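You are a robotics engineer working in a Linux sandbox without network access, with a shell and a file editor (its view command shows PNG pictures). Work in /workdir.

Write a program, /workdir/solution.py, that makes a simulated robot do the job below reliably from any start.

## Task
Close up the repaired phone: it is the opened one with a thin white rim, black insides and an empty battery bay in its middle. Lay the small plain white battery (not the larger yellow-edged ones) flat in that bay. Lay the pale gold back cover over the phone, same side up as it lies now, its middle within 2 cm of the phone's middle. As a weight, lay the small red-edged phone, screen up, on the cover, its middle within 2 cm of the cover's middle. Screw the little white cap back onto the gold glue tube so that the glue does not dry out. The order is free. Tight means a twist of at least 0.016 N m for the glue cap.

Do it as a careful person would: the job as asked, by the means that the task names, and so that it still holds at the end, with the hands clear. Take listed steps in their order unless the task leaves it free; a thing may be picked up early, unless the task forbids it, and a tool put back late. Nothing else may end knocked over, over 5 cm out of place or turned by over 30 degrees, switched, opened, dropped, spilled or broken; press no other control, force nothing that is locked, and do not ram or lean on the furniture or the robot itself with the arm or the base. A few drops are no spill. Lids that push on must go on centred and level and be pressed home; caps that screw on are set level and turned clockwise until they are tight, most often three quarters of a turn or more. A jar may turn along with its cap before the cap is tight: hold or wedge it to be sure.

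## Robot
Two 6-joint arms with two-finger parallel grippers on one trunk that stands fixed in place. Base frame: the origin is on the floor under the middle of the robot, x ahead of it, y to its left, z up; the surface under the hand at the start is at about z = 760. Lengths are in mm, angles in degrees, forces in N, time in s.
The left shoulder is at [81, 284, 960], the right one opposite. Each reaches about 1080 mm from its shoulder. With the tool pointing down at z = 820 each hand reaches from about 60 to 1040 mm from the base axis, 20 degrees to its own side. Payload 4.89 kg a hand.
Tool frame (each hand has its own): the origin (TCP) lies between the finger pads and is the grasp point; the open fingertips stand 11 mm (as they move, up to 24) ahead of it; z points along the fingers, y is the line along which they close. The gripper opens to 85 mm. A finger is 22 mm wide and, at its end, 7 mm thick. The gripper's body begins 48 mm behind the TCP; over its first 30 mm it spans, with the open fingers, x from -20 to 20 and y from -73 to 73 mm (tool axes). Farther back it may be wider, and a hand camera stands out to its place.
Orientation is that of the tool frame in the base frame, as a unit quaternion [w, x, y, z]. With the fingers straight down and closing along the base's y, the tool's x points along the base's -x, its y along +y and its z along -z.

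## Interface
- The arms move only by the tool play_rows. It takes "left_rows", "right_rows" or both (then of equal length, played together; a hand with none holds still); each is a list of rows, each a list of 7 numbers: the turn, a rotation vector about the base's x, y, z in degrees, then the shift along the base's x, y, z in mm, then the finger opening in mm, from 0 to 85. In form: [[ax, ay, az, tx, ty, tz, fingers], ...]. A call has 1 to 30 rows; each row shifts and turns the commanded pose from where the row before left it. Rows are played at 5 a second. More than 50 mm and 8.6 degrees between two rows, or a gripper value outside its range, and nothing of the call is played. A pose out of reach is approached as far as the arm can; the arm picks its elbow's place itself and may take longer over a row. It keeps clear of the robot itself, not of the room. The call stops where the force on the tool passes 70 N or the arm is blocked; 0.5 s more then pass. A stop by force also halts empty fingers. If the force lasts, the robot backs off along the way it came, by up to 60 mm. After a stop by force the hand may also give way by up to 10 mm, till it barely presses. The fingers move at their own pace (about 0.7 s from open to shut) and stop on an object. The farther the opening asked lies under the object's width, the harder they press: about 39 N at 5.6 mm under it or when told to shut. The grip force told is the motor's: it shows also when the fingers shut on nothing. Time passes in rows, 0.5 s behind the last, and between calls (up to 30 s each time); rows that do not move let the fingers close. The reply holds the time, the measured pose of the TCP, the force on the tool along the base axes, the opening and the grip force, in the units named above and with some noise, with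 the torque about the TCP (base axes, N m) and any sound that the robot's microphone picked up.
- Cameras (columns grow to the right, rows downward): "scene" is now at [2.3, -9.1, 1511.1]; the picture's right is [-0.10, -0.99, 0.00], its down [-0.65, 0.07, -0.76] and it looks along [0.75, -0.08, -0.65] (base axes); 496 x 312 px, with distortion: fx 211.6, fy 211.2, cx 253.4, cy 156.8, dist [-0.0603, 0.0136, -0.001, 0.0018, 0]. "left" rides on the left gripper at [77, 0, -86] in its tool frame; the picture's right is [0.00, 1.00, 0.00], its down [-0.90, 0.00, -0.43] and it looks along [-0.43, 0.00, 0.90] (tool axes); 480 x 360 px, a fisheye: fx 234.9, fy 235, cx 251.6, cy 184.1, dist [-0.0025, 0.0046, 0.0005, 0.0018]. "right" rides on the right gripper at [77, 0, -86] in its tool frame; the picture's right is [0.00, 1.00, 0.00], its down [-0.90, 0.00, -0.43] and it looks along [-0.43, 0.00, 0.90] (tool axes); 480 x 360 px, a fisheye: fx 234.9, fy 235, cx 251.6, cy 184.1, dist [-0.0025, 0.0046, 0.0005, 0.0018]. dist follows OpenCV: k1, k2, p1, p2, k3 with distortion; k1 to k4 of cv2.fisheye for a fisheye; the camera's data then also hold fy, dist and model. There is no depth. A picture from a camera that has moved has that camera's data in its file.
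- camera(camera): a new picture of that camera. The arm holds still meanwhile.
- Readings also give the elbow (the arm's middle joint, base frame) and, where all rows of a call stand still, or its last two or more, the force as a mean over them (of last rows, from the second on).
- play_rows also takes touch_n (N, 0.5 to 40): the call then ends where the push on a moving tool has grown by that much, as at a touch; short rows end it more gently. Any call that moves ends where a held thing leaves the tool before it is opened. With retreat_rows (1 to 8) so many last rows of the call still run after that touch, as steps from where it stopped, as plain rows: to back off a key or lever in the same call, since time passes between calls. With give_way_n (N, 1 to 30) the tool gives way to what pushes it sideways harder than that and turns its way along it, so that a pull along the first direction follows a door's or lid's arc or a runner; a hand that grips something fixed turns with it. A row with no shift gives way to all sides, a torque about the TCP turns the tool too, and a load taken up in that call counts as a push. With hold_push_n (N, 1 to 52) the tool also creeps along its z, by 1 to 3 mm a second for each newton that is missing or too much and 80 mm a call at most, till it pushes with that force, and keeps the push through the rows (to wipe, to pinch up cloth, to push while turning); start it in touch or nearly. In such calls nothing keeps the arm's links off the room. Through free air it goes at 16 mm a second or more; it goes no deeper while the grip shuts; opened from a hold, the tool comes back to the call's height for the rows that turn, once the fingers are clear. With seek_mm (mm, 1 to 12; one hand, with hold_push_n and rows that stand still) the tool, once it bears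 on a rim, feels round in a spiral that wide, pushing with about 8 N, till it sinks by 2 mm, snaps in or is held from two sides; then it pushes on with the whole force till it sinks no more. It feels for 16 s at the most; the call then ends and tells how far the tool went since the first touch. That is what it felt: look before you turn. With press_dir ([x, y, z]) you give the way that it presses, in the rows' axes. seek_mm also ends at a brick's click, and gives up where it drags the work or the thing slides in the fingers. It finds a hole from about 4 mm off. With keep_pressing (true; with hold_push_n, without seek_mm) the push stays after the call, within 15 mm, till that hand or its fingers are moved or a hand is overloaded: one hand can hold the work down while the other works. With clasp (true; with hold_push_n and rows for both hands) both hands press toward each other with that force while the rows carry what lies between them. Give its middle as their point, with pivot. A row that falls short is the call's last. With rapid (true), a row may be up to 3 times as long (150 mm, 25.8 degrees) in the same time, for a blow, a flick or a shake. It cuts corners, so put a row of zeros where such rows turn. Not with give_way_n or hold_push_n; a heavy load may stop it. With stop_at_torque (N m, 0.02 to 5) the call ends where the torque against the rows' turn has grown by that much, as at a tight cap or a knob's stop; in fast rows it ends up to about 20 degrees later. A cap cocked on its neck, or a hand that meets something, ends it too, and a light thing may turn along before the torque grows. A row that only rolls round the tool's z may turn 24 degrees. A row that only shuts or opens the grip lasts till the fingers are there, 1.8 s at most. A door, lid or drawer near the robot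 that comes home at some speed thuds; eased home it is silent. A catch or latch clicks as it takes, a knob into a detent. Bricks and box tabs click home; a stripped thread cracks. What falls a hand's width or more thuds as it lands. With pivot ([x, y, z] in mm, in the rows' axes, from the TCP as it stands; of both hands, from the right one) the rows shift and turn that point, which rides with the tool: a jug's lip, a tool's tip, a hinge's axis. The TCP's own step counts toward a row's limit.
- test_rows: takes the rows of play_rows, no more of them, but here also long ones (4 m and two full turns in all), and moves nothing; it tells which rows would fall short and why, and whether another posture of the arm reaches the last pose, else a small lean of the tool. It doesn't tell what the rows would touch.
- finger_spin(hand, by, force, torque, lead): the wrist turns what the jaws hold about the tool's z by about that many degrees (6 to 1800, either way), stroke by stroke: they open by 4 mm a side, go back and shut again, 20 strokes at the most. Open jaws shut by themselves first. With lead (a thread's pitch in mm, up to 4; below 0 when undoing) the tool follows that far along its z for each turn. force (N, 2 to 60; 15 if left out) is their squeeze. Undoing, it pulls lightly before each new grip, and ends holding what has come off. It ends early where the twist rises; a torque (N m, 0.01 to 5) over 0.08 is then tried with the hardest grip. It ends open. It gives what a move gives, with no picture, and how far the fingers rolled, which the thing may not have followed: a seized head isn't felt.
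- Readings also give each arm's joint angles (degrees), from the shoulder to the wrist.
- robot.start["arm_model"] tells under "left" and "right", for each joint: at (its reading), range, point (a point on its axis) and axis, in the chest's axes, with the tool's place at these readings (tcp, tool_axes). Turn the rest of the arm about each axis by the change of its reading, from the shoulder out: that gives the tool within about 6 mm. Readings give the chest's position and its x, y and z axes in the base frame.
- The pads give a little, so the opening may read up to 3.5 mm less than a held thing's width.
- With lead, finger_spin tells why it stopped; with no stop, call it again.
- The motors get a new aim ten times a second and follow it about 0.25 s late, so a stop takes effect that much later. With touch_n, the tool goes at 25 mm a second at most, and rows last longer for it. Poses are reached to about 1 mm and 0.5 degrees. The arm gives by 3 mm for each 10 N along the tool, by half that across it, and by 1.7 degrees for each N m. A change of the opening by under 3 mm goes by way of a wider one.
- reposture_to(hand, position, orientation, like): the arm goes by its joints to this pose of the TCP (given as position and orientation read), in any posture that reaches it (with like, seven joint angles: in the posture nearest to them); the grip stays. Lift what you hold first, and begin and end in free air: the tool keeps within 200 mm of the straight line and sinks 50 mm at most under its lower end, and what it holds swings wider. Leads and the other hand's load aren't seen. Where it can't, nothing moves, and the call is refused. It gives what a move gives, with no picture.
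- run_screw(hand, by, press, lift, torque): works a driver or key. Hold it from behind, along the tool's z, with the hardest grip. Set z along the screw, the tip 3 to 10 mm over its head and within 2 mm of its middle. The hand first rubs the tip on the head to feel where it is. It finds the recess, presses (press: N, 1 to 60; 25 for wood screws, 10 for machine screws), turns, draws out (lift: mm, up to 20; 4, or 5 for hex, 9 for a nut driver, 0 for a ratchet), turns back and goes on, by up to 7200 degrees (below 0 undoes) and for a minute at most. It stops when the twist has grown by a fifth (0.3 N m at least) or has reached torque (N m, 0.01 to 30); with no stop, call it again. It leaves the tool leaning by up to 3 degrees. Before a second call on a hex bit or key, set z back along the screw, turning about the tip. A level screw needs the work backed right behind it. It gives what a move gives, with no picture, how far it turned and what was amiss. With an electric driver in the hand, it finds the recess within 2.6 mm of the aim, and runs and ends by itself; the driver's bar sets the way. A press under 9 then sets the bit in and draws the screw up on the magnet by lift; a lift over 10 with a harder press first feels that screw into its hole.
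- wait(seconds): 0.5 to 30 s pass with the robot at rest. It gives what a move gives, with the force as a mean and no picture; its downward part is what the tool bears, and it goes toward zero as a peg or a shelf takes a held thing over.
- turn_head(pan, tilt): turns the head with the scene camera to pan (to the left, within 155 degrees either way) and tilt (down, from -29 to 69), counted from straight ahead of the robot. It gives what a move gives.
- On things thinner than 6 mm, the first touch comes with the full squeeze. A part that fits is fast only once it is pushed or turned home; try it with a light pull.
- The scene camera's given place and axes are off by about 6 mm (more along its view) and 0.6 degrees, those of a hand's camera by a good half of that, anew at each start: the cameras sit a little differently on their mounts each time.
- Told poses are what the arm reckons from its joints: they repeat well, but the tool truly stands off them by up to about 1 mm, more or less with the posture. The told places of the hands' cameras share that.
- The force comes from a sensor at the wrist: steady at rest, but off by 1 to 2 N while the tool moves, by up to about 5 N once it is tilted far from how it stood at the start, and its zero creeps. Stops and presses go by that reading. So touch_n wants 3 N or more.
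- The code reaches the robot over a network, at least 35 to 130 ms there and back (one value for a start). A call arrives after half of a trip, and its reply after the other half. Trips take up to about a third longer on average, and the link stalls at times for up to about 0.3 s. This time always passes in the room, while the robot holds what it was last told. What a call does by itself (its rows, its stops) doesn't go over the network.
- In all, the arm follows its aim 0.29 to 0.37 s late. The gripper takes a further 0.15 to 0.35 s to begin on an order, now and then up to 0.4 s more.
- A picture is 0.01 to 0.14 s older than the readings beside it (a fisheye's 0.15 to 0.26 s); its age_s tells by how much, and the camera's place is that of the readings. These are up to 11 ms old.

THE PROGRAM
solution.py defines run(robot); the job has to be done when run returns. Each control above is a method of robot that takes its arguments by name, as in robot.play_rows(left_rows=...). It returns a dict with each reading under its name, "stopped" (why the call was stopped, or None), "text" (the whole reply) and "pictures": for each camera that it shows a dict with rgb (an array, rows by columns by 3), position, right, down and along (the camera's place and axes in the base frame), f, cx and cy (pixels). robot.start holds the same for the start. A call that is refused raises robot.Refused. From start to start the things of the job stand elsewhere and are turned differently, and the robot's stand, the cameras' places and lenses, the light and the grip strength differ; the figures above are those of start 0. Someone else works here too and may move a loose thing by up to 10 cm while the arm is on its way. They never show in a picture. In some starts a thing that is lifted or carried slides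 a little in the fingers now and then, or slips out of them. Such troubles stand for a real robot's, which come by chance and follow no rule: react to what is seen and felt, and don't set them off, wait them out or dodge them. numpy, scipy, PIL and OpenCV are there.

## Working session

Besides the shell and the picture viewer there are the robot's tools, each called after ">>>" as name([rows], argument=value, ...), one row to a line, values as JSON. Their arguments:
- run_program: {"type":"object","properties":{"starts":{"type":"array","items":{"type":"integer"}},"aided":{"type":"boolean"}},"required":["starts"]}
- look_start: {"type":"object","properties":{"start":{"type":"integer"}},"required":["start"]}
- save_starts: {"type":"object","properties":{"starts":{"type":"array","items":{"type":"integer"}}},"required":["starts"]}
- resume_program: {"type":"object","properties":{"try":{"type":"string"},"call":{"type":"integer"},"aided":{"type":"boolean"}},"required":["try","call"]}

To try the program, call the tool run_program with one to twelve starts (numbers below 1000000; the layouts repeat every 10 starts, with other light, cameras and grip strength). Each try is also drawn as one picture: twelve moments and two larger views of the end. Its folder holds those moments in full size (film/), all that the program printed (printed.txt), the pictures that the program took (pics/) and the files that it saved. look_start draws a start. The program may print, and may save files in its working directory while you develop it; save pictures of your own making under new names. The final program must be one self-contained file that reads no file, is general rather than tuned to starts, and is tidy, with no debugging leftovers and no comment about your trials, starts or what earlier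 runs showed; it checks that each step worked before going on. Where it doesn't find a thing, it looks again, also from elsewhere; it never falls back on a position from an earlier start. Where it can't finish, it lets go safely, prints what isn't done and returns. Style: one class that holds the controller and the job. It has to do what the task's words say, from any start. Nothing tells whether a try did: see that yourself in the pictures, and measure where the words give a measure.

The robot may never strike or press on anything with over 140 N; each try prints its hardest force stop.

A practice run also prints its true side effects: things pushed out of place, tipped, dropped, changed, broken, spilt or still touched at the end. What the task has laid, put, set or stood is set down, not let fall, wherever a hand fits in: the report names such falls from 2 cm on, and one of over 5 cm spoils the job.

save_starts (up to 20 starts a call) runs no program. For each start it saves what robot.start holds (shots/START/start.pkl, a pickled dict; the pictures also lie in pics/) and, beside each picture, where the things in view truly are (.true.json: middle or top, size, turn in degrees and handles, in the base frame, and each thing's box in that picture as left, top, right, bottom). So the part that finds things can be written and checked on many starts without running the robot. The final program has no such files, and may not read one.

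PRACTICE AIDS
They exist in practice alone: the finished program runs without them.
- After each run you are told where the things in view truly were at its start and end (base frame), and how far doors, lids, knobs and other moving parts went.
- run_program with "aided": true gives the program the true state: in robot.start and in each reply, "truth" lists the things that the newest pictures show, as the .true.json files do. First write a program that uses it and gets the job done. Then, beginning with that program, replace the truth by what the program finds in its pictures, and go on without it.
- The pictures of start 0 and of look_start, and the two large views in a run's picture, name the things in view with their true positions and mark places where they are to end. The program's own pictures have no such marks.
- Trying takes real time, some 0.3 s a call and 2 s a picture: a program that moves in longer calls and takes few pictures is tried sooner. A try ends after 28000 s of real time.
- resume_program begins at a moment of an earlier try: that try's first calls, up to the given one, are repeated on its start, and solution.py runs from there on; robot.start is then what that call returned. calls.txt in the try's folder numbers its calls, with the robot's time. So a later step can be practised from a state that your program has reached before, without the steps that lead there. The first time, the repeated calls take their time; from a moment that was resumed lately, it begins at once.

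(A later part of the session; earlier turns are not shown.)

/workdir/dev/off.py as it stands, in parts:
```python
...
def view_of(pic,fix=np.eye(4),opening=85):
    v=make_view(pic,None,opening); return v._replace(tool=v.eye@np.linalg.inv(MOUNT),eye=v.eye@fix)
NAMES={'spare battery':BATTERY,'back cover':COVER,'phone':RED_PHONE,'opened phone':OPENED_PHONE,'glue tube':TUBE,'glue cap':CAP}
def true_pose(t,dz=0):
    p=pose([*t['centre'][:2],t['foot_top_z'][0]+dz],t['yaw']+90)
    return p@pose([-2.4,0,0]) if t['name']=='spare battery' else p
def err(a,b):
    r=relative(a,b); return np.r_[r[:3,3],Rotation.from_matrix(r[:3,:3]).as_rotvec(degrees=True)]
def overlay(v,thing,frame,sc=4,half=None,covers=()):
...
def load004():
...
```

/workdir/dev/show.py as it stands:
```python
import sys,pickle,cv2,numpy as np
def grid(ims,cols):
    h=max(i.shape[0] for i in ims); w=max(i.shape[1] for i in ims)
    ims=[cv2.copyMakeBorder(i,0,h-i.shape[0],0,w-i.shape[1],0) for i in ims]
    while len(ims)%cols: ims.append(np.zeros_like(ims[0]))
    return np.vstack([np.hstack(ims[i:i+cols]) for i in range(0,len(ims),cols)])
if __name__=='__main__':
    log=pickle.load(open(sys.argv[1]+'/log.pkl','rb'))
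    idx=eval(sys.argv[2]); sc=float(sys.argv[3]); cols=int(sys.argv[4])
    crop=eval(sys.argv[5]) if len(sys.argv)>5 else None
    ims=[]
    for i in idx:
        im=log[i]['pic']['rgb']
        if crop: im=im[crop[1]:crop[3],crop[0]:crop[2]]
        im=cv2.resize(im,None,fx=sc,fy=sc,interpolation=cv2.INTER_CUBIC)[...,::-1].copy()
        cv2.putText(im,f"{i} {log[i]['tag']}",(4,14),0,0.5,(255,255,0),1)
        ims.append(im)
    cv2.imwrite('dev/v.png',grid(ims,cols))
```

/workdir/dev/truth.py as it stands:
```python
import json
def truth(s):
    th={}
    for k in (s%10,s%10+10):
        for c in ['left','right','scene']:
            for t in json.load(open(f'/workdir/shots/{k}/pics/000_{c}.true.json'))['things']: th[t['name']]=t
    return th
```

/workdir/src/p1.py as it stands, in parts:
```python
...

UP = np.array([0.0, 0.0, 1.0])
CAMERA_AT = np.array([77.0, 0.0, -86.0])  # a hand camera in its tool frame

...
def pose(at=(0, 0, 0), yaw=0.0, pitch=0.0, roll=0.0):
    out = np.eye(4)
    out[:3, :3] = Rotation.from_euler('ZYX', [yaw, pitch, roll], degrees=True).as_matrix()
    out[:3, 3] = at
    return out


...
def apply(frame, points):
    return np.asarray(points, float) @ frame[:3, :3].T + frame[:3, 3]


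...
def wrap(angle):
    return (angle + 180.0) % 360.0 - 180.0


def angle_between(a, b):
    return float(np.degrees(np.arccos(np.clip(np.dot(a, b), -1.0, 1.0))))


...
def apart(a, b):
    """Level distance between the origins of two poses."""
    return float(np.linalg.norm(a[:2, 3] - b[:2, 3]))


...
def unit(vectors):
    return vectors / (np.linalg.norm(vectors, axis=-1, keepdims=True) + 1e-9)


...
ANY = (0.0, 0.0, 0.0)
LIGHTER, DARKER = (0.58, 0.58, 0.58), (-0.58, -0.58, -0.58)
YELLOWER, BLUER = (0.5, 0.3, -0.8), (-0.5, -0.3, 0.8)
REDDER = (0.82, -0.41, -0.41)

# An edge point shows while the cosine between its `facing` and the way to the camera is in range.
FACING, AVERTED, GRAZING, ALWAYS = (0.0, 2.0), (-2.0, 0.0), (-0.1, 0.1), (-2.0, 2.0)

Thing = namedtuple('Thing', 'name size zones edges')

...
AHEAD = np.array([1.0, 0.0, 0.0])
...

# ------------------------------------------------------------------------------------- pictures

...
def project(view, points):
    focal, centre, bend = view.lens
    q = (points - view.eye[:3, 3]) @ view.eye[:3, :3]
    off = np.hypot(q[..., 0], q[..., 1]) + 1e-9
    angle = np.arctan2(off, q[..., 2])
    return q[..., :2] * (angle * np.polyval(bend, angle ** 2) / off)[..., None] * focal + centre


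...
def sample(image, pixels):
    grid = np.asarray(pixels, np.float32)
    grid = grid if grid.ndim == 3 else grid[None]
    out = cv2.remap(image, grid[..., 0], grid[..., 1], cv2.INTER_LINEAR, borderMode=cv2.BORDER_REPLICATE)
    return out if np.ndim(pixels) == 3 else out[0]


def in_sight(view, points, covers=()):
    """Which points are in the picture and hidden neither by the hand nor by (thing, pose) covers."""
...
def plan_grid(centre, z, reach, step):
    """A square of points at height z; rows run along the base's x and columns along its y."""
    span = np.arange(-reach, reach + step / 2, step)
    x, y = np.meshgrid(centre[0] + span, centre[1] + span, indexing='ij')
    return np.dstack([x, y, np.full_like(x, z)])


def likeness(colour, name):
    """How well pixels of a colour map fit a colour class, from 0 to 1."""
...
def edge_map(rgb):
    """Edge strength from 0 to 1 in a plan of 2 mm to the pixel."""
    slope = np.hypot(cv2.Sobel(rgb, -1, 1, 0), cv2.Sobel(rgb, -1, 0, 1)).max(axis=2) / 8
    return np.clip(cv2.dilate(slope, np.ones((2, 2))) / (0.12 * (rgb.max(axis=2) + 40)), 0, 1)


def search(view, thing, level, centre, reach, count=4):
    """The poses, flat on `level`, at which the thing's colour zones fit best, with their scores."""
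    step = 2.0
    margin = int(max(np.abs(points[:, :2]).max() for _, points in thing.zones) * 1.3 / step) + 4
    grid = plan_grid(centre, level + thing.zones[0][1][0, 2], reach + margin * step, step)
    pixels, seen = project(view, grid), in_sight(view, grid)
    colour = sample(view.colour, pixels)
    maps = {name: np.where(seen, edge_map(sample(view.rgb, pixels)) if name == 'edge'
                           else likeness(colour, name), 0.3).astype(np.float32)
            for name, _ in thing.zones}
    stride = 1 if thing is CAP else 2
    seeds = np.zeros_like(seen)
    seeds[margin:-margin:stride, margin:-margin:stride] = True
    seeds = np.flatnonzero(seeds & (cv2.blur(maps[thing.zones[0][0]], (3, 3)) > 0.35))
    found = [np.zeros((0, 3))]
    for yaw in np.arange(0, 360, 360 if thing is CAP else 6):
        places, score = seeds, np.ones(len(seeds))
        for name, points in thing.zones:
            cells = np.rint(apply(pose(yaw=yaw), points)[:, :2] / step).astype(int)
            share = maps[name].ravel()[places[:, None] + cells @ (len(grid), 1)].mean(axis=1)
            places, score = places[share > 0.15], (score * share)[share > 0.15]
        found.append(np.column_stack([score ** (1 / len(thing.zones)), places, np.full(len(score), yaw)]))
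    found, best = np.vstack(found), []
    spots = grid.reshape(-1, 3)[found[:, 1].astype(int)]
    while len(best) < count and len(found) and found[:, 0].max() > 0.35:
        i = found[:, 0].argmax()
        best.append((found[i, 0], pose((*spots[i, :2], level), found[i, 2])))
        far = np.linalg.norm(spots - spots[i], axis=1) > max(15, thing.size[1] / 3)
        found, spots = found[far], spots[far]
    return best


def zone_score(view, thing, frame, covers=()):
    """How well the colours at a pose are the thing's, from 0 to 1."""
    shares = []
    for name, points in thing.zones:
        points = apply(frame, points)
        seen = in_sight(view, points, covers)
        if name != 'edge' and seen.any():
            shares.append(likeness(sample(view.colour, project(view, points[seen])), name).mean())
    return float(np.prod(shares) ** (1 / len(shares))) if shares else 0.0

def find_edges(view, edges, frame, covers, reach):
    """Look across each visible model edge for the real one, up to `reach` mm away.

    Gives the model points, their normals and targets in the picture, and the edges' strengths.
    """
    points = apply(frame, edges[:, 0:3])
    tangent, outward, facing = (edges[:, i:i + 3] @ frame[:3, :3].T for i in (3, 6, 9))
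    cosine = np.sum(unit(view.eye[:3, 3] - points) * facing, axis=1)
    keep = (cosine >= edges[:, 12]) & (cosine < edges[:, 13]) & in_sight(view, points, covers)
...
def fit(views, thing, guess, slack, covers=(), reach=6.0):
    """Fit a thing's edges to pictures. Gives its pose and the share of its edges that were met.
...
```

View /workdir/dev/v.png

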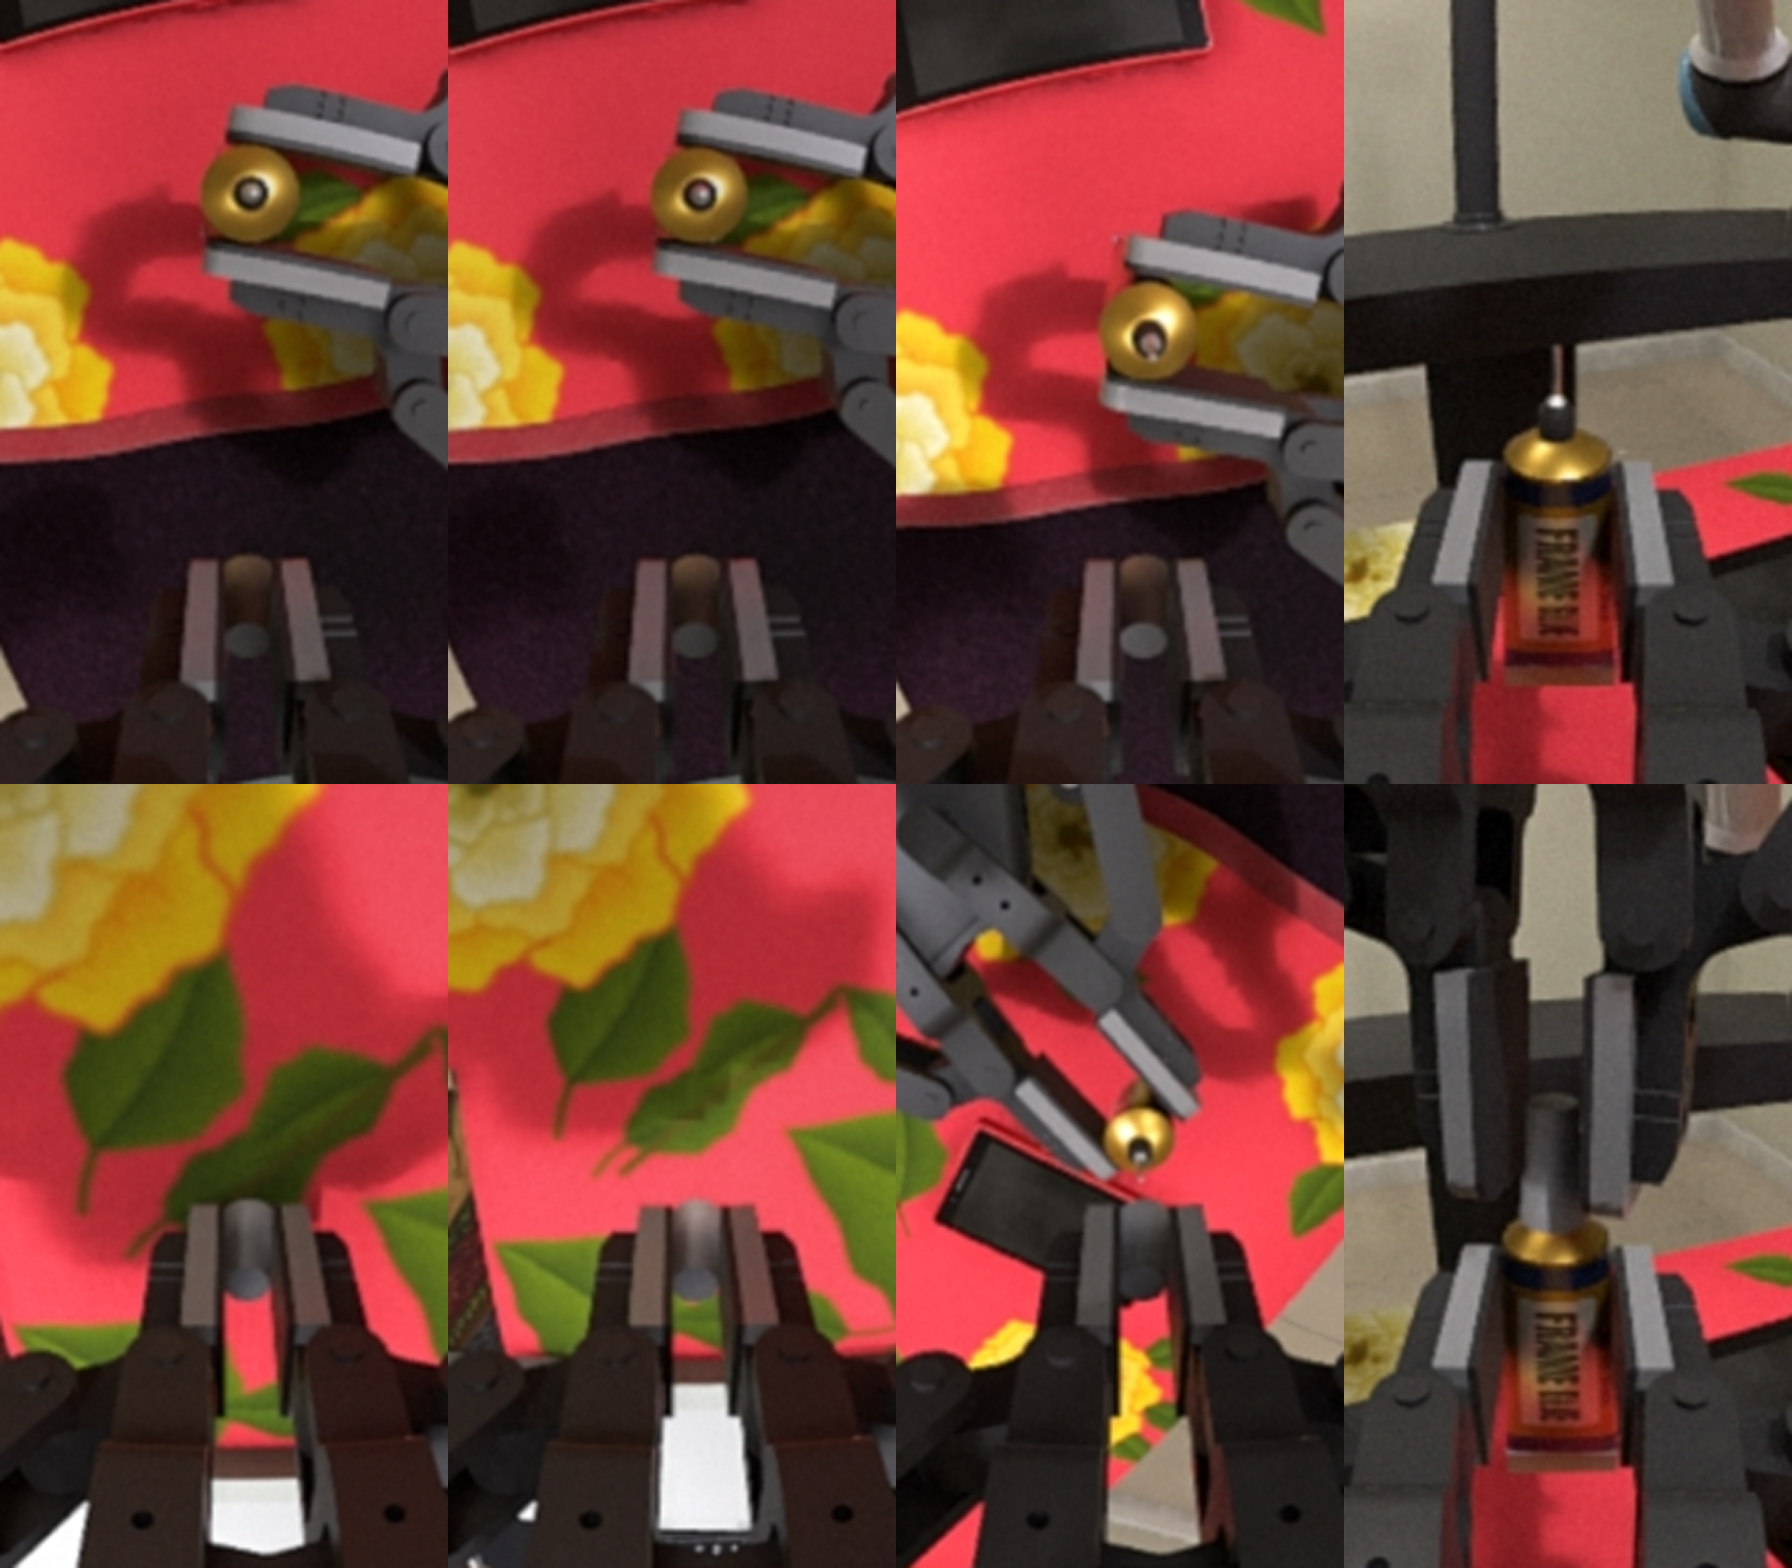

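```bash
cd /workdir
python3 - <<'E'
import pickle,json
s=pickle.load(open('shots/0/start.pkl','rb'))
print([(j['range'],j['at']) for j in s['arm_model']['left']['joints']] if 'joints' in s['arm_model']['left'] else s['arm_model']['left'])
d=json.load(open('shots/0/pics/000_scene.true.json'))
print(d.keys())
for t in d['things']: print({k:v for k,v in t.items() if k!='box'})
print({k:v for k,v in d.items() if k!='things'})
E
ls runs/005_start0 runs/008_start0; cat runs/008_start0/printed.txt | cut -c1-600 | tail -12
```

```text
{'at': [-8.86, 18.98, 0.0, 86.69, 105.62, 89.98, -8.77], 'range': [[-170.0, 170.0], [-95.0, 112.0], [0.0, 0.0], [2.0, 164.0], [-66.0, 273.0], [-170.0, 170.0], [-175.0, 175.0]], 'point': [[60.0, 420.0, 0.0], [81.3, 283.6, 0.0], [81.3, 283.6, 0.0], [197.7, 434.4, 401.9], [570.6, 492.5, 296.0], [590.2, 367.0, 296.0], [688.9, 382.3, 195.9]], 'axis': [[0.0, 0.0, -1.0], [-0.154, 0.9881, 0.0], [0.0, 0.0, 0.0], [-0.154, 0.9881, 0.0], [0.154, -0.9881, 0.0], [0.9881, 0.154, -0.0009], [0.0008, 0.0005, 1.0]], 'slides': [False, False, False, False, False, False, False], 'tcp': [688.8, 382.3, 53.8], 'tool_axes': [[-1.0, -0.0015, 0.0008], [-0.0015, 1.0, -0.0005], [-0.0008, -0.0005, -1.0]]}
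dict_keys(['time_s', 'things'])
{'name': 'spare battery', 'centre': [585.0, 361.0, 762.0], 'size': [58.0, 69.0, 4.0], 'yaw': 72.0, 'tilt': 0, 'foot_top_z': [760.0, 764.0]}
{'name': 'battery bay', 'top': [855.0, 226.0, 776.0], 'size': [64.0, 68.0], 'yaw': -90.0}
{'name': 'back cover', 'centre': [721.0, 244.0, 763.0], 'size': [73.0, 140.0, 6.0], 'yaw': -90.0, 'tilt': 0, 'foot_top_z': [760.0, 766.0]}
{'name': 'opened phone', 'centre': [874.0, 227.0, 776.0], 'size': [75.0, 148.0, 7.0], 'yaw': -90.0, 'tilt': 0, 'foot_top_z': [772.0, 779.0]}
{'name': 'phone', 'centre': [545.0, -22.0, 765.0], 'size': [62.0, 114.0, 10.0], 'yaw': -90.0, 'tilt': 0, 'foot_top_z': [760.0, 770.0]}
{'name': 'glue tube', 'centre': [719.0, -3.0, 769.0], 'size': [28.0, 18.0, 93.0], 'yaw': -45.0, 'tilt': 90, 'foot_top_z': [760.0, 778.0]}
{'name': 'glue cap', 'centre': [720.0, -130.0, 771.0], 'size': [12.0, 12.0, 21.0], 'yaw': -90.0, 'tilt': 0, 'foot_top_z': [760.0, 781.0]}
{'name': 'screwdriver', 'centre': [849.0, 325.0, 775.0], 'size': [7.0, 8.0, 108.0], 'yaw': -155.0, 'tilt': 90, 'foot_top_z': [770.0, 781.0]}
{'name': 'speaker module', 'centre': [811.0, 227.0, 778.0], 'size': [69.0, 16.0, 2.0], 'yaw': -90.0, 'tilt': 0, 'foot_top_z': [777.0, 779.0]}
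{'name': 'board cover', 'centre': [918.0, 227.0, 778.0], 'size': [69.0, 54.0, 1.0], 'yaw': -90.0, 'tilt': 0, 'foot_top_z': [777.0, 779.0]}
{'name': 'backless phone', 'centre': [978.0, 401.0, 783.0], 'size': [63.0, 122.0, 9.0], 'yaw': -87.0, 'tilt': 0, 'foot_top_z': [778.0, 787.0]}
{'name': 'long phone frame', 'centre': [977.0, 399.0, 775.0], 'size': [72.0, 152.0, 6.0], 'yaw': -85.0, 'tilt': 0, 'foot_top_z': [772.0, 778.0]}
{'name': 'nylon spudger', 'centre': [979.0, 356.0, 774.0], 'size': [7.0, 146.0, 4.0], 'yaw': -87.0, 'tilt': 0, 'foot_top_z': [772.0, 776.0]}
{'name': 'screw dish', 'centre': [715.0, -475.0, 767.0], 'size': [80.0, 78.0, 14.0], 'yaw': -90.0, 'tilt': 0, 'foot_top_z': [760.0, 774.0]}
{'name': 'pry stick', 'centre': [989.0, 332.0, 773.0], 'size': [11.0, 80.0, 3.0], 'yaw': -94.0, 'tilt': 0, 'foot_top_z': [772.0, 775.0]}
{'name': 'pry lever', 'centre': [993.0, 318.0, 774.0], 'size': [19.0, 98.0, 5.0], 'yaw': -97.0, 'tilt': 0, 'foot_top_z': [772.0, 777.0]}
{'time_s': 0.0}
runs/005_start0:
calls.txt
film
film.png
log.pkl
pics
printed.txt
solution.py

runs/008_start0:
calls.txt
film
film.png
log.pkl
pics
printed.txt
solution.py
spin 102.3 [563.1, -123.8, 907.6] [-0.1, 0.2, 0.3] [-0.01, -0.01, 0.0] 16.1 0.0 17 the twist at the wrist rose to the torque asked for 
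{'stopped': 'the twist at the wrist rose to the torque asked for', 't': 102.3, 'fingers rolled': 214.0, 'strokes': 4}
    glue cap [562.0, -124.0, 889.0] -145.0 1 [878.0, 899.0]    glue tube [562.0, -124.0, 848.0] 70.0 1 [801.0, 894.0]
spin 114.8 [563.0, -124.0, 907.5] [0.0, 0.2, 0.1] [-0.02, -0.01, 0.01] 16.8 0.0 8 the twist at the wrist rose to the torque asked for 
{'stopped': 'the twist at the wrist rose to the torque asked for', 't': 114.8, 'fingers rolled': 1.0, 'strokes': 2}
    glue cap [562.0, -124.0, 889.0] -146.0 1 [878.0, 899.0]    glue tube [562.0, -124.0, 848.0] 70.0 1 [801.0, 894.0]
spin 127.3 [562.8, -124.0, 907.4] [0.1, 0.1, 0.2] [0.0, 0.0, 0.01] 15.6 0.0 0 the twist at the wrist rose to the torque asked for 
{'stopped': 'the twist at the wrist rose to the torque asked for', 't': 127.3, 'fingers rolled': 1.0, 'strokes': 2}
    glue cap [562.0, -124.0, 888.0] -149.0 1 [878.0, 899.0]    glue tube [562.0, -124.0, 847.0] 70.0 1 [801.0, 894.0]
[0.01, 0.0, 0.0]
[0.01, 0.05, 0.0]
[0.04, 0.02, -0.01]
```

```bash
cd /workdir && python3 - <<'E'
import re
s=open('src/p1.py').read()
a=s.index("Thing = namedtuple("); b=s.index("# ------------------------------------------------------------------------------------- pictures")
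new='''# lies: the ways in which it can rest, each as its pose on a surface and the colour zones on show.
Thing = namedtuple('Thing', 'name size lies edges')


def zone(colour, z, *boxes):
    """Sample points of one colour, in boxes (x0, x1, y0, y1) at height z."""
    def spread(low, high):
        return np.linspace(low, high, int(min(5, 1 + (high - low) // 3)))
    return colour, np.array([(x, y, z) for x0, x1, y0, y1 in boxes
                             for x in spread(x0, x1) for y in spread(y0, y1)], float)


def frame_boxes(x, y):
    return (-x, x, y, y), (-x, x, -y, -y), (x, x, -y, y), (-x, -x, -y, y)


def edge_rows(points, tangent, outward, facing, shown, change):
    """Edge points, one row each: place, tangent, outward, facing, range shown, colour change."""
    parts = (points, tangent, outward, facing, shown, change)
    return np.hstack([np.broadcast_to(p, (len(points), np.shape(p)[-1])) for p in parts])


def line(a, b, change, shown=ALWAYS, facing=None):
    """An edge from a to b; outward is to the right of that way."""
    a, b = np.array(a, float), np.array(b, float)
    count = max(3, int(np.linalg.norm(b - a) / 2.5))
    along = unit(b - a)
    outward = unit(np.cross(along, UP))
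    points = a + np.outer((np.arange(count) + 0.5) / count, b - a)
    return edge_rows(points, along, outward, outward if facing is None else facing, shown, change)


def box(x0, x1, y0, y1, z, change, shown=ALWAYS, corner=1.0):
    c = corner
    return np.vstack([line((x0 + c, y0, z), (x1 - c, y0, z), change, shown),
                      line((x1, y0 + c, z), (x1, y1 - c, z), change, shown),
                      line((x1 - c, y1, z), (x0 + c, y1, z), change, shown),
                      line((x0, y1 - c, z), (x0, y0 + c, z), change, shown)])


def spokes(axis, count):
    first = unit(np.cross(axis, (0.0, 1.0, 0.0)))
    turn = np.arange(count)[:, None] * 2 * np.pi / count
    return np.cos(turn) * first + np.sin(turn) * np.cross(axis, first)


def ring(centre, radius, change, shown=ALWAYS, facing=None, count=24):
    """A level round edge; outward is away from its middle."""
    out = spokes(UP, count)
    return edge_rows(centre + radius * out, np.cross(UP, out), out, out if facing is None else facing,
                     shown, change)


def band(centre, radius, change, axis):
    """The border of a band round a cylinder; outward is along the axis."""
    out = spokes(axis, 32)
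    return edge_rows(centre + radius * out, np.cross(axis, out), axis, out, SQUARELY, change)


def flanks(a, b, radius_a, radius_b, change):
    """The outline of a cone between two points of its axis."""
    a, b = np.array(a, float), np.array(b, float)
    out = spokes(unit(b - a), 32)
    ends = a + radius_a * out, b + radius_b * out
    along = unit(ends[1] - ends[0])
    facing = unit(out - along * np.sum(out * along, axis=1, keepdims=True))
    shares = np.linspace(0, 1, max(3, int(np.linalg.norm(b - a) / 2)))
    return np.vstack([edge_rows(ends[0] + s * (ends[1] - ends[0]), along, out, facing, GRAZING, change)
                      for s in shares])


BATTERY = Thing('battery', (64, 58, 4), [(pose(), [
    zone('white', 4, (-27, 22, -24, 24)),
    zone('gold', 4, (29.5, 29.5, -14, 25)),
    zone('white', 4, (-28, -28, -25, 25), (-28, 22, -25, -25), (-28, 22, 25, 25)),
    zone('edge', 4, *frame_boxes(32, 29)),
])], np.vstack([
    box(-32, 32, -29, 29, 4, ANY, AVERTED), box(-32, 32, -29, 29, 0, ANY, FACING),
    line((27.4, -26, 4), (27.4, 26, 4), YELLOWER),
]))

COVER = Thing('back cover', (140, 73, 6), [(pose(), [
    zone('pale', 1, (-30, 16, -26, 26)),
    zone('dark', 1, (-55.5, -55.5, -16, 16)),
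    zone('beige', 1, (24, 50, -27, 27), (-47, -39, -27, 27), (62, 62, -8, 27)),
    zone('edge', 6, *frame_boxes(70, 36.5)),
])], np.vstack([
    box(-70, 70, -36.5, 36.5, 6, ANY, AVERTED, 9), box(-70, 70, -36.5, 36.5, 3, ANY, FACING, 9),
    box(-59, -52, -21, 21, 1, LIGHTER),
]))

RED_PHONE = Thing('red phone', (114, 62, 10), [(pose(), [
    zone('grey', 10, (-48, 48, -23, 23)),
    zone('dark', 10, *frame_boxes(50, 24.5)),
    zone('reddish', 10, *frame_boxes(57, 31)),
    zone('edge', 10, *frame_boxes(55, 29)),
])], box(-55, 55, -29, 29, 10, REDDER))

OPENED_PHONE = Thing('opened phone', (148, 75, 7), [(pose(), [
    zone('grey', 7, (-48, 12, 0, 18)),
    zone('dark', 7, (19, 31, -28, 28), (36, 56, -26, -13), (36, 48, 13, 28)),
    zone('beige', 7, (42, 48, -2, 4)),
    zone('dark', 7, (-68, -57, -25, 2)),
    zone('edge', 7, *frame_boxes(72, 35.5)),
])], np.vstack([
    line((18, -35.3, 7), (64, -35.3, 7), LIGHTER), line((64, 35.3, 7), (18, 35.3, 7), LIGHTER),
    line((-66, -35.3, 7), (-54, -35.3, 7), LIGHTER), line((-54, 35.3, 7), (-66, 35.3, 7), LIGHTER),
    line((72, -27, 7), (72, 27, 7), LIGHTER), line((-52.5, -33, 7), (-52.5, 33, 7), LIGHTER),
    box(-68, -57, 7.5, 22.5, 7, DARKER), ring((45, 0.7, 7), 8, DARKER, count=12),
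]))

TUBE = Thing('glue tube', (94, 24, 18), [(pose(), [
    zone('blue', 2.5, (-34.5, -34.5, -9, 9)),
    zone('white', 1.5, (-43, -43, -9, 9)),
    zone('gold', 5, (-27, -27, -9, 9)),
    zone('pale', 15, (-10, 14, -5.5, -5.5), (-10, 14, 5.5, 5.5)),
    zone('blue', 16.5, (23, 23, -5, 5)),
]), (pose((0, 0, 14), pitch=-8, roll=180), [
    zone('blue', 0, (-34.5, -34.5, -9, 9)),
    zone('white', 0, (-43, -43, -9, 9)),
    zone('gold', 0, (-26, 14, -6, 6)),
    zone('blue', 1, (23, 23, -5, 5)),
])], np.vstack([
    line((-46.7, 12, 1), (-46.7, -12, 1), ANY), line((-39.1, -11, 1), (-39.1, 11, 1), DARKER),
    line((-46, -13.4, 1), (-32, -13, 1), ANY), line((-32, 13, 1), (-46, 13.4, 1), ANY),
    line((-30.2, -9, 3.3), (-30.2, 9, 3.3), YELLOWER, SQUARELY, UP),
    line((-30.2, -9, 0), (-30.2, 9, 0), YELLOWER, SQUARELY, -UP),
    line((-23.8, -6, 6.6), (-23.8, 6, 6.6), PALER, SQUARELY, UP),
    line((-5, 7.6, 12.8), (16, 7, 14.3), PALER, SQUARELY, (0, 0.5, 0.87)),
    line((16, -7, 14.3), (-5, -7.6, 12.8), PALER, SQUARELY, (0, -0.5, 0.87)),
    band((20.4, 0, 9), 8.8, BLUER, AHEAD), band((25.7, 0, 9), 8.8, YELLOWER, AHEAD),
    flanks((12, 0, 9), (25, 0, 9), 9.7, 9.1, ANY), flanks((31, 0, 9), (34, 0, 9), 3.1, 3.1, LIGHTER),
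]))

# The tube's shoulder and neck as seen from its tip. The origin is where the cap's rim comes to rest.
NOZZLE = Thing('nozzle', (19, 19, 17), [(pose(), [
    zone('gold', -2, *frame_boxes(5, 5)),
    zone('grey', 4, *frame_boxes(1.5, 1.5)),
    zone('edge', -4, (-9, -9, -1.5, 1.5), (9, 9, -1.5, 1.5), (-1.5, 1.5, -9, -9), (-1.5, 1.5, 9, 9)),
])], np.vstack([
    ring((0, 0, -3.7), 9.1, ANY, count=32),
    ring((0, 0, 0.5), 3.2, LIGHTER, FACING), ring((0, 0, 4), 3.2, LIGHTER, AVERTED),
]))

CAP = Thing('glue cap', (12, 12, 21), [(pose(), [
    zone('white', 21, (-1.5, 1.5, -1.5, 1.5)),
    zone('vivid', 21, *frame_boxes(21, 21)),
    zone('edge', 21, *frame_boxes(4.5, 4.5)),
]), (pose((-10, 0, 6), pitch=93.4), [
    ('white', np.array([(-4, y, z) for y in (-1.5, 1.5) for z in (3, 8, 13, 18)], float)),
    ('vivid', np.array([(0, y, z) for y in (-11, 11) for z in (0, 7, 14, 21)], float)),
    ('vivid', np.array([(0, y, z) for y in (-4, 0, 4) for z in (-7, 28)], float)),
    ('edge', np.array([(0, y, z) for y in (-5.5, 5.5) for z in (3, 8, 13, 18)], float)),
])], np.vstack([
    ring((0, 0, 21), 4.7, DARKER, SQUARELY, UP), ring((0, 0, 21), 4.7, ANY, FACING),
    ring((0, 0, 0), 6, ANY, FACING), flanks((0, 0, 1), (0, 0, 19), 5.9, 4.8, ANY),
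]))


'''
s=s[:a]+new+s[b:]
s=s.replace("UP = np.array([0.0, 0.0, 1.0])\n","AHEAD, UP = np.array([1.0, 0.0, 0.0]), np.array([0.0, 0.0, 1.0])\n")
s=s.replace("REDDER = (0.82, -0.41, -0.41)","REDDER, PALER = (0.82, -0.41, -0.41), (0.3, 0.5, 0.8)")
s=s.replace("FACING, AVERTED, GRAZING, ALWAYS = (0.0, 2.0), (-2.0, 0.0), (-0.1, 0.1), (-2.0, 2.0)","ALWAYS, FACING, SQUARELY, GRAZING, AVERTED = (-2, 2), (0, 2), (0.45, 2), (-0.1, 0.1), (-2, 0)")
a=s.index("def search("); b=s.index("def find_edges(")
new='''def search(view, thing, level, centre, reach, count=4):
    """The poses, resting on `level`, at which the thing's colour zones fit best, with their scores."""
    step, found = 2.0, []
    margin = int((np.hypot(*thing.size[:2]) / 2 + 25) / step)
    for rest, zones in thing.lies:
        zones, maps = [(name, apply(rest, points)) for name, points in zones], []
        for name, points in zones:
            grid = plan_grid(centre, level + points[:, 2].mean(), reach + margin * step, step)
            pixels = project(view, grid)
            fitness = (edge_map(sample(view.rgb, pixels)) if name == 'edge'
                       else likeness(sample(view.colour, pixels), name))
            maps.append(np.where(in_sight(view, grid), fitness, 0.3).astype(np.float32).ravel())
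        seeds = np.zeros(grid.shape[:2], bool)
        stride = 1 if thing.size[1] < 30 else 2
        seeds[margin:-margin:stride, margin:-margin:stride] = True
        seeds, rows = np.flatnonzero(seeds & in_sight(view, grid)), []
        for yaw in range(0, 360, 6):
            places, score = seeds, np.ones(len(seeds))
            for (_, points), fitness in zip(zones, maps):
                cells = np.rint(apply(pose(yaw=yaw), points)[:, :2] / step).astype(int)
                share = fitness[places[:, None] + cells @ (len(grid), 1)].mean(axis=1)
                places, score = places[share > 0.15], (score * share)[share > 0.15]
            rows.append(np.column_stack([score ** (1 / len(zones)), grid.reshape(-1, 3)[places, :2],
                                         np.full(len(score), yaw)]))
        rows = np.vstack(rows)
        for _ in range(count):
            if len(rows) and rows[:, 0].max() > 0.35:
                score, x, y, yaw = rows[rows[:, 0].argmax()]
                found.append((score, pose((x, y, level), yaw) @ rest))
                far = np.hypot(rows[:, 1] - x, rows[:, 2] - y) > max(15, thing.size[1] / 3)
                rows = rows[far | (np.abs(wrap(rows[:, 3] - yaw)) > 40) & (thing is not CAP)]
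    return sorted(found, key=lambda item: -item[0])


def lie_of(thing, frame):
    """The way of resting that is nearest to a pose: its pose on a surface and its colour zones."""
    return max(thing.lies, key=lambda lie: lie[0][2, :3] @ frame[2, :3])


def zone_score(view, thing, frame, covers=()):
    """How well the colours at a pose are the thing's, from 0 to 1."""
    shares = []
    for name, points in lie_of(thing, frame)[1]:
        points = apply(frame, points)
        seen = in_sight(view, points, covers)
        if name != 'edge' and seen.any():
            shares.append(likeness(sample(view.colour, project(view, points[seen])), name).mean())
    return float(np.prod(shares) ** (1 / len(shares))) if shares else 0.0


'''
s=s[:a]+new+s[b:]
open('src/p1.py','w').write(s)
E
cat > dev/t1.py <<'E'
from off import *
C=load004(); TAG={'battery':'spare battery','cover':'back cover','opened':'opened phone','phone':'phone','tube':'glue tube','cap':'glue cap'}
only=sys.argv[1:] or list(TAG)
res={n:[] for n in NAMES}; ims=[]
for s in range(10):
    log=pickle.load(open(f'runs/004_start{s}/log.pkl','rb')); T=truth(s)
    for l in log:
        if l['tag'] not in only: continue
        n=TAG[l['tag']]; th=NAMES[n]; fix,z,_=C[s,l['cam']]; v=view_of(l['pic'],fix); tp=true_pose(T[n],z-760)
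        t=time.time(); c=search(v,th,tp[2,3],tp[:2,3],120); t1=time.time()-t
        if not c: print('none',s,n); continue
        F=[]
        for sc,g in c:
            f,q=fit([v],th,g,(8,8,.3,.3,.3,8)); F.append((q*zone_score(v,th,f),q,sc,f))
        F.sort(key=lambda x:-x[0]); _,q,sc,f=F[0]; e=err(tp,f)
        if th is RED_PHONE: e=min((e,err(tp,f@pose(yaw=180))),key=lambda e:abs(e[5]))
        if th is CAP: e[5]=0
        other=max([x[0] for x in F if apart(x[3],f)>15 or (th is not RED_PHONE and angle_between(x[3][:3,2 if th is CAP else 0],f[:3,2 if th is CAP else 0])>20) or angle_between(x[3][:3,2],f[:3,2])>20]+[0])
        res[n].append([*e,sc,q,zone_score(v,th,f),F[0][0],other,t1,time.time()-t-t1])
        if s in (4,7): ims.append(overlay(v,th,f))
print('err6, search, edge, zone, product, best other, t')
for n,r in res.items():
    if not r: continue
    r=np.array(r); print(n,len(r)); print('  mean',r.mean(0)); print('  min ',r.min(0)); print('  max ',r.max(0))
cv2.imwrite('dev/v.png',grid(ims,4))
E
python3 dev/t1.py
```

```text
err6, search, edge, zone, product, best other, t
spare battery 10
  mean [ 0.31 -0.67 -0.05  0.02  0.   -0.03  0.98  0.81  0.99  0.8   0.38  0.06  0.04]
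  min  [-0.77 -1.85 -0.12 -0.03 -0.03 -0.86  0.93  0.62  0.93  0.62  0.23  0.06  0.04]
  max  [1.18 0.07 0.04 0.04 0.03 0.54 1.   0.98 1.   0.91 0.64 0.07 0.04]
back cover 10
  mean [-0.04  0.07  0.03  0.   -0.01  0.14  0.96  0.91  0.98  0.89  0.29  0.08  0.05]
  min  [-1.3  -0.69 -0.15 -0.01 -0.11 -0.22  0.85  0.79  0.82  0.79  0.17  0.08  0.05]
  max  [1.47 1.15 0.19 0.01 0.11 0.42 0.99 0.99 1.   0.98 0.49 0.09 0.05]
phone 10
  mean [ 0.49  0.16 -0.06  0.    0.01  0.15  0.95  0.99  0.94  0.93  0.35  0.09  0.04]
  min  [-0.45 -0.58 -0.2  -0.01 -0.08 -0.17  0.87  0.91  0.84  0.84  0.31  0.08  0.04]
  max  [1.98 0.9  0.18 0.01 0.08 0.49 0.99 1.   0.99 0.97 0.39 0.1  0.05]
opened phone 10
  mean [ 0.    0.59 -0.01  0.01 -0.01  0.19  0.99  0.89  1.    0.89  0.28  0.13  0.04]
  min  [-0.87 -0.19 -0.13 -0.   -0.1  -0.19  0.98  0.76  1.    0.76  0.2   0.12  0.04]
  max  [1.37 1.72 0.1  0.01 0.11 0.61 0.99 0.94 1.   0.94 0.43 0.13 0.04]
glue tube 30
  mean [-0.23  0.05  0.44  5.97 -0.05  0.26  0.97  0.83  0.95  0.8   0.24  0.15  0.04]
  min  [-1.23 -0.78 -0.07 -0.01 -0.28 -0.95  0.88  0.63  0.82  0.52  0.    0.15  0.02]
  max  [  0.82   1.14  14.04 179.16   0.04  12.54   1.     0.93   1.     0.93   0.63   0.16   0.08]
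glue cap 10
  mean [ 0.76  0.19 -0.    0.    0.02  0.    1.    0.83  0.99  0.82  0.52  0.13  0.07]
  min  [-0.16 -0.44 -0.01 -0.01  0.01  0.    0.98  0.69  0.95  0.69  0.38  0.12  0.07]
  max  [1.84 1.03 0.   0.01 0.02 0.   1.   0.92 1.   0.92 0.65 0.14 0.07]
```

```bash
cd /workdir && cat > dev/t3.py <<'E'
from off import *
C=load004(); ims=[]; th=TUBE
for s in range(10):
    log=pickle.load(open(f'runs/004_start{s}/log.pkl','rb')); T=truth(s); vs=[]
    for l in log:
        if l['tag']!='tube': continue
        fix,z,_=C[s,l['cam']]; vs.append(view_of(l['pic'],fix)); tp=true_pose(T['glue tube'],z-760)
    f,q=fit(vs,th,tp,(8,8,5,5,5,8)); print(s,err(tp,f),round(q,2),[round(zone_score(v,th,f),2) for v in vs])
    for v in vs:
        c=search(v,th,tp[2,3],tp[:2,3],120)
        if abs(err(tp,c[0][1])[3:]).max()>15 or s in(1,): ims.append(overlay(v,th,f,5)); print('   ',[(round(x,2),err(tp,g).round()) for x,g in c[:3]])
cv2.imwrite('dev/v.png',grid(ims[:8],4))
E
python3 dev/t3.py
```

```text
0 [ 0.69  0.62  0.02 -0.59  0.09 -0.19] 0.8 [0.86, 0.98, 1.0]
1 [-0.48 -0.01 -0.07 -0.15 -0.73 -0.3 ] 0.79 [0.94, 0.88, 1.0]
    [(np.float64(0.98), array([ 0.,  0.,  0.,  0.,  0., -3.])), (np.float64(0.84), array([   0.,    0.,   14., -179.,   -5.,  -13.])), (np.float64(0.43), array([113., -54.,   0.,   0.,   0.,  51.]))]
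    [(np.float64(0.95), array([-1.,  1.,  0.,  0.,  0., -3.])), (np.float64(0.82), array([  1.,   4.,  14., 179.,  -5.,  13.])), (np.float64(0.38), array([ -47.,  -13.,   14., -167.,  -59.,  -12.]))]
    [(np.float64(0.96), array([ 0.,  0.,  0.,  0.,  0., -3.])), (np.float64(0.43), array([  1.,  -1.,  14., 177., -23.,  12.]))]
2 [ 0.06 -0.38  0.91 -0.09 -1.29 -0.03] 0.81 [0.92, 0.9, 1.0]
3 [-0.84 -0.12  0.   -0.26 -0.82 -0.37] 0.72 [0.95, 0.85, 1.0]
4 [ 0.09 -0.46  0.56 -0.62 -0.94  0.14] 0.72 [0.94, 0.91, 1.0]
5 [-0.47 -0.33  0.03  0.31 -0.7   0.  ] 0.66 [0.83, 0.91, 1.0]
6 [ 0.06 -0.07  0.07 -0.92 -0.2  -0.28] 0.62 [0.95, 0.91, 1.0]
7 [-0.55 -0.22  0.22 -0.61 -0.44 -0.07] 0.82 [0.89, 0.94, 1.0]
8 [-0.54 -0.26  0.38 -0.92  0.03 -0.49] 0.82 [0.95, 0.95, 1.0]
9 [-0.42  0.78  0.49 -0.1  -0.5  -0.07] 0.82 [0.82, 0.89, 0.99]
```

View /workdir/dev/v.png

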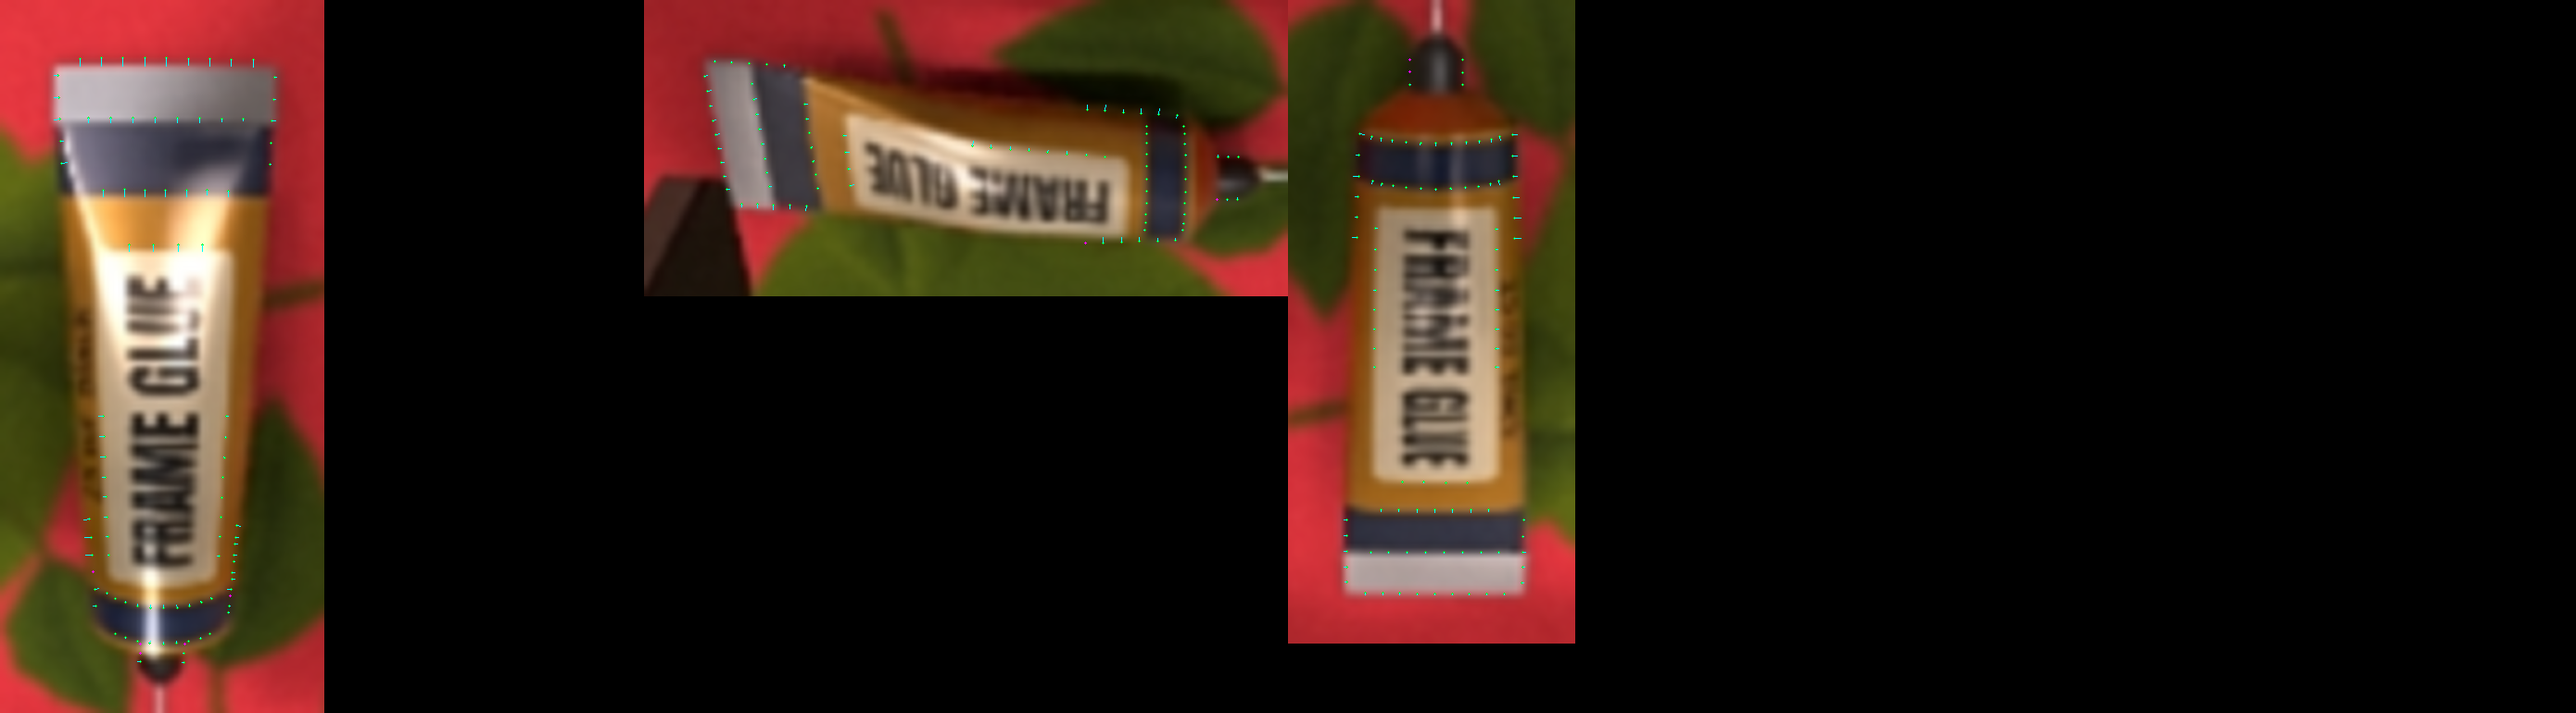

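```bash
cd /workdir && cat > dev/t4.py <<'E'
from off import *
C=load004(); res={n:[] for n in NAMES}
for s in range(10):
    log=pickle.load(open(f'runs/004_start{s}/log.pkl','rb')); T=truth(s)
    vs=[(view_of(l['pic'],C[s,l['cam']][0]),C[s,l['cam']][1]) for l in log if l['tag']=='survey']
    if s==0: print([v.tool[:3,3].round() for v,_ in vs])
    for n,th in NAMES.items():
        tp=true_pose(T[n]); F=[]; t=time.time()
        for v,z in vs:
            for sc,g in search(v,th,z+(12 if th is OPENED_PHONE else 0),v.tool[:2,3],260):
                f,q=fit([v],th,g,(8,8,.3,.3,.3,8)); F.append((sc,q,zone_score(v,th,f),apart(f,tp)<16,f))
        a=np.array([x[:4] for x in F],float); good=a[a[:,3]>0]; bad=a[a[:,3]==0]
        if not len(good): print('miss',s,n); continue
        k=lambda x:(x[:,1]*x[:,2])
        res[n].append([good[:,0].max(),bad[:,0].max(initial=0),k(good).max(),k(bad).max(initial=0),np.sum(k(bad)>k(good).max()),time.time()-t])
        if res[n][-1][4]: print(s,n,tp[:2,3],[(x[4][:2,3].round(),round(x[1]*x[2],2)) for x in F if x[1]*x[2]>=k(good).max()])
print('search good/bad, product good/bad, rank, t')
for n,r in res.items():
    r=np.array(r); print(n,len(r)); print('  min ',r.min(0)); print('  max ',r.max(0))
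E
python3 dev/t4.py
```

```text
[array([ 520.,  -80., 1000.]), array([ 821.,  -79., 1000.]), array([520., 220., 999.]), array([820., 221., 999.])]
1 glue tube [ 719. -103.] [(array([303., 130.]), 0.85), (array([ 719., -104.]), 0.78)]
2 back cover [654. 228.] [(array([654., 229.]), 0.64), (array([1026.,  318.]), 0.69)]
miss 4 glue tube
6 back cover [657.  -4.] [(array([657.,  -4.]), 0.61), (array([994., 316.]), 0.62)]
6 glue tube [ 719. -103.] [(array([ 720., -103.]), 0.61), (array([707.,  69.]), 0.71), (array([303., 435.]), 0.69)]
search good/bad, product good/bad, rank, t
spare battery 10
  min  [0.96 0.78 0.8  0.3  0.   0.82]
  max  [0.99 0.89 0.93 0.61 0.   0.91]
back cover 10
  min  [0.88 0.82 0.61 0.46 0.   1.04]
  max  [0.99 0.95 0.98 0.71 1.   1.31]
phone 10
  min  [0.72 0.72 0.71 0.2  0.   1.06]
  max  [0.95 0.84 0.95 0.44 0.   1.28]
opened phone 10
  min  [0.97 0.91 0.85 0.38 0.   1.23]
  max  [1.   0.96 1.   0.67 0.   1.5 ]
glue tube 9
  min  [0.57 0.46 0.6  0.29 0.   1.96]
  max  [0.98 0.78 0.95 0.86 2.   2.4 ]
glue cap 10
  min  [0.99 1.   0.92 0.58 0.   2.15]
  max  [1.   1.   1.   0.68 0.   2.68]
```

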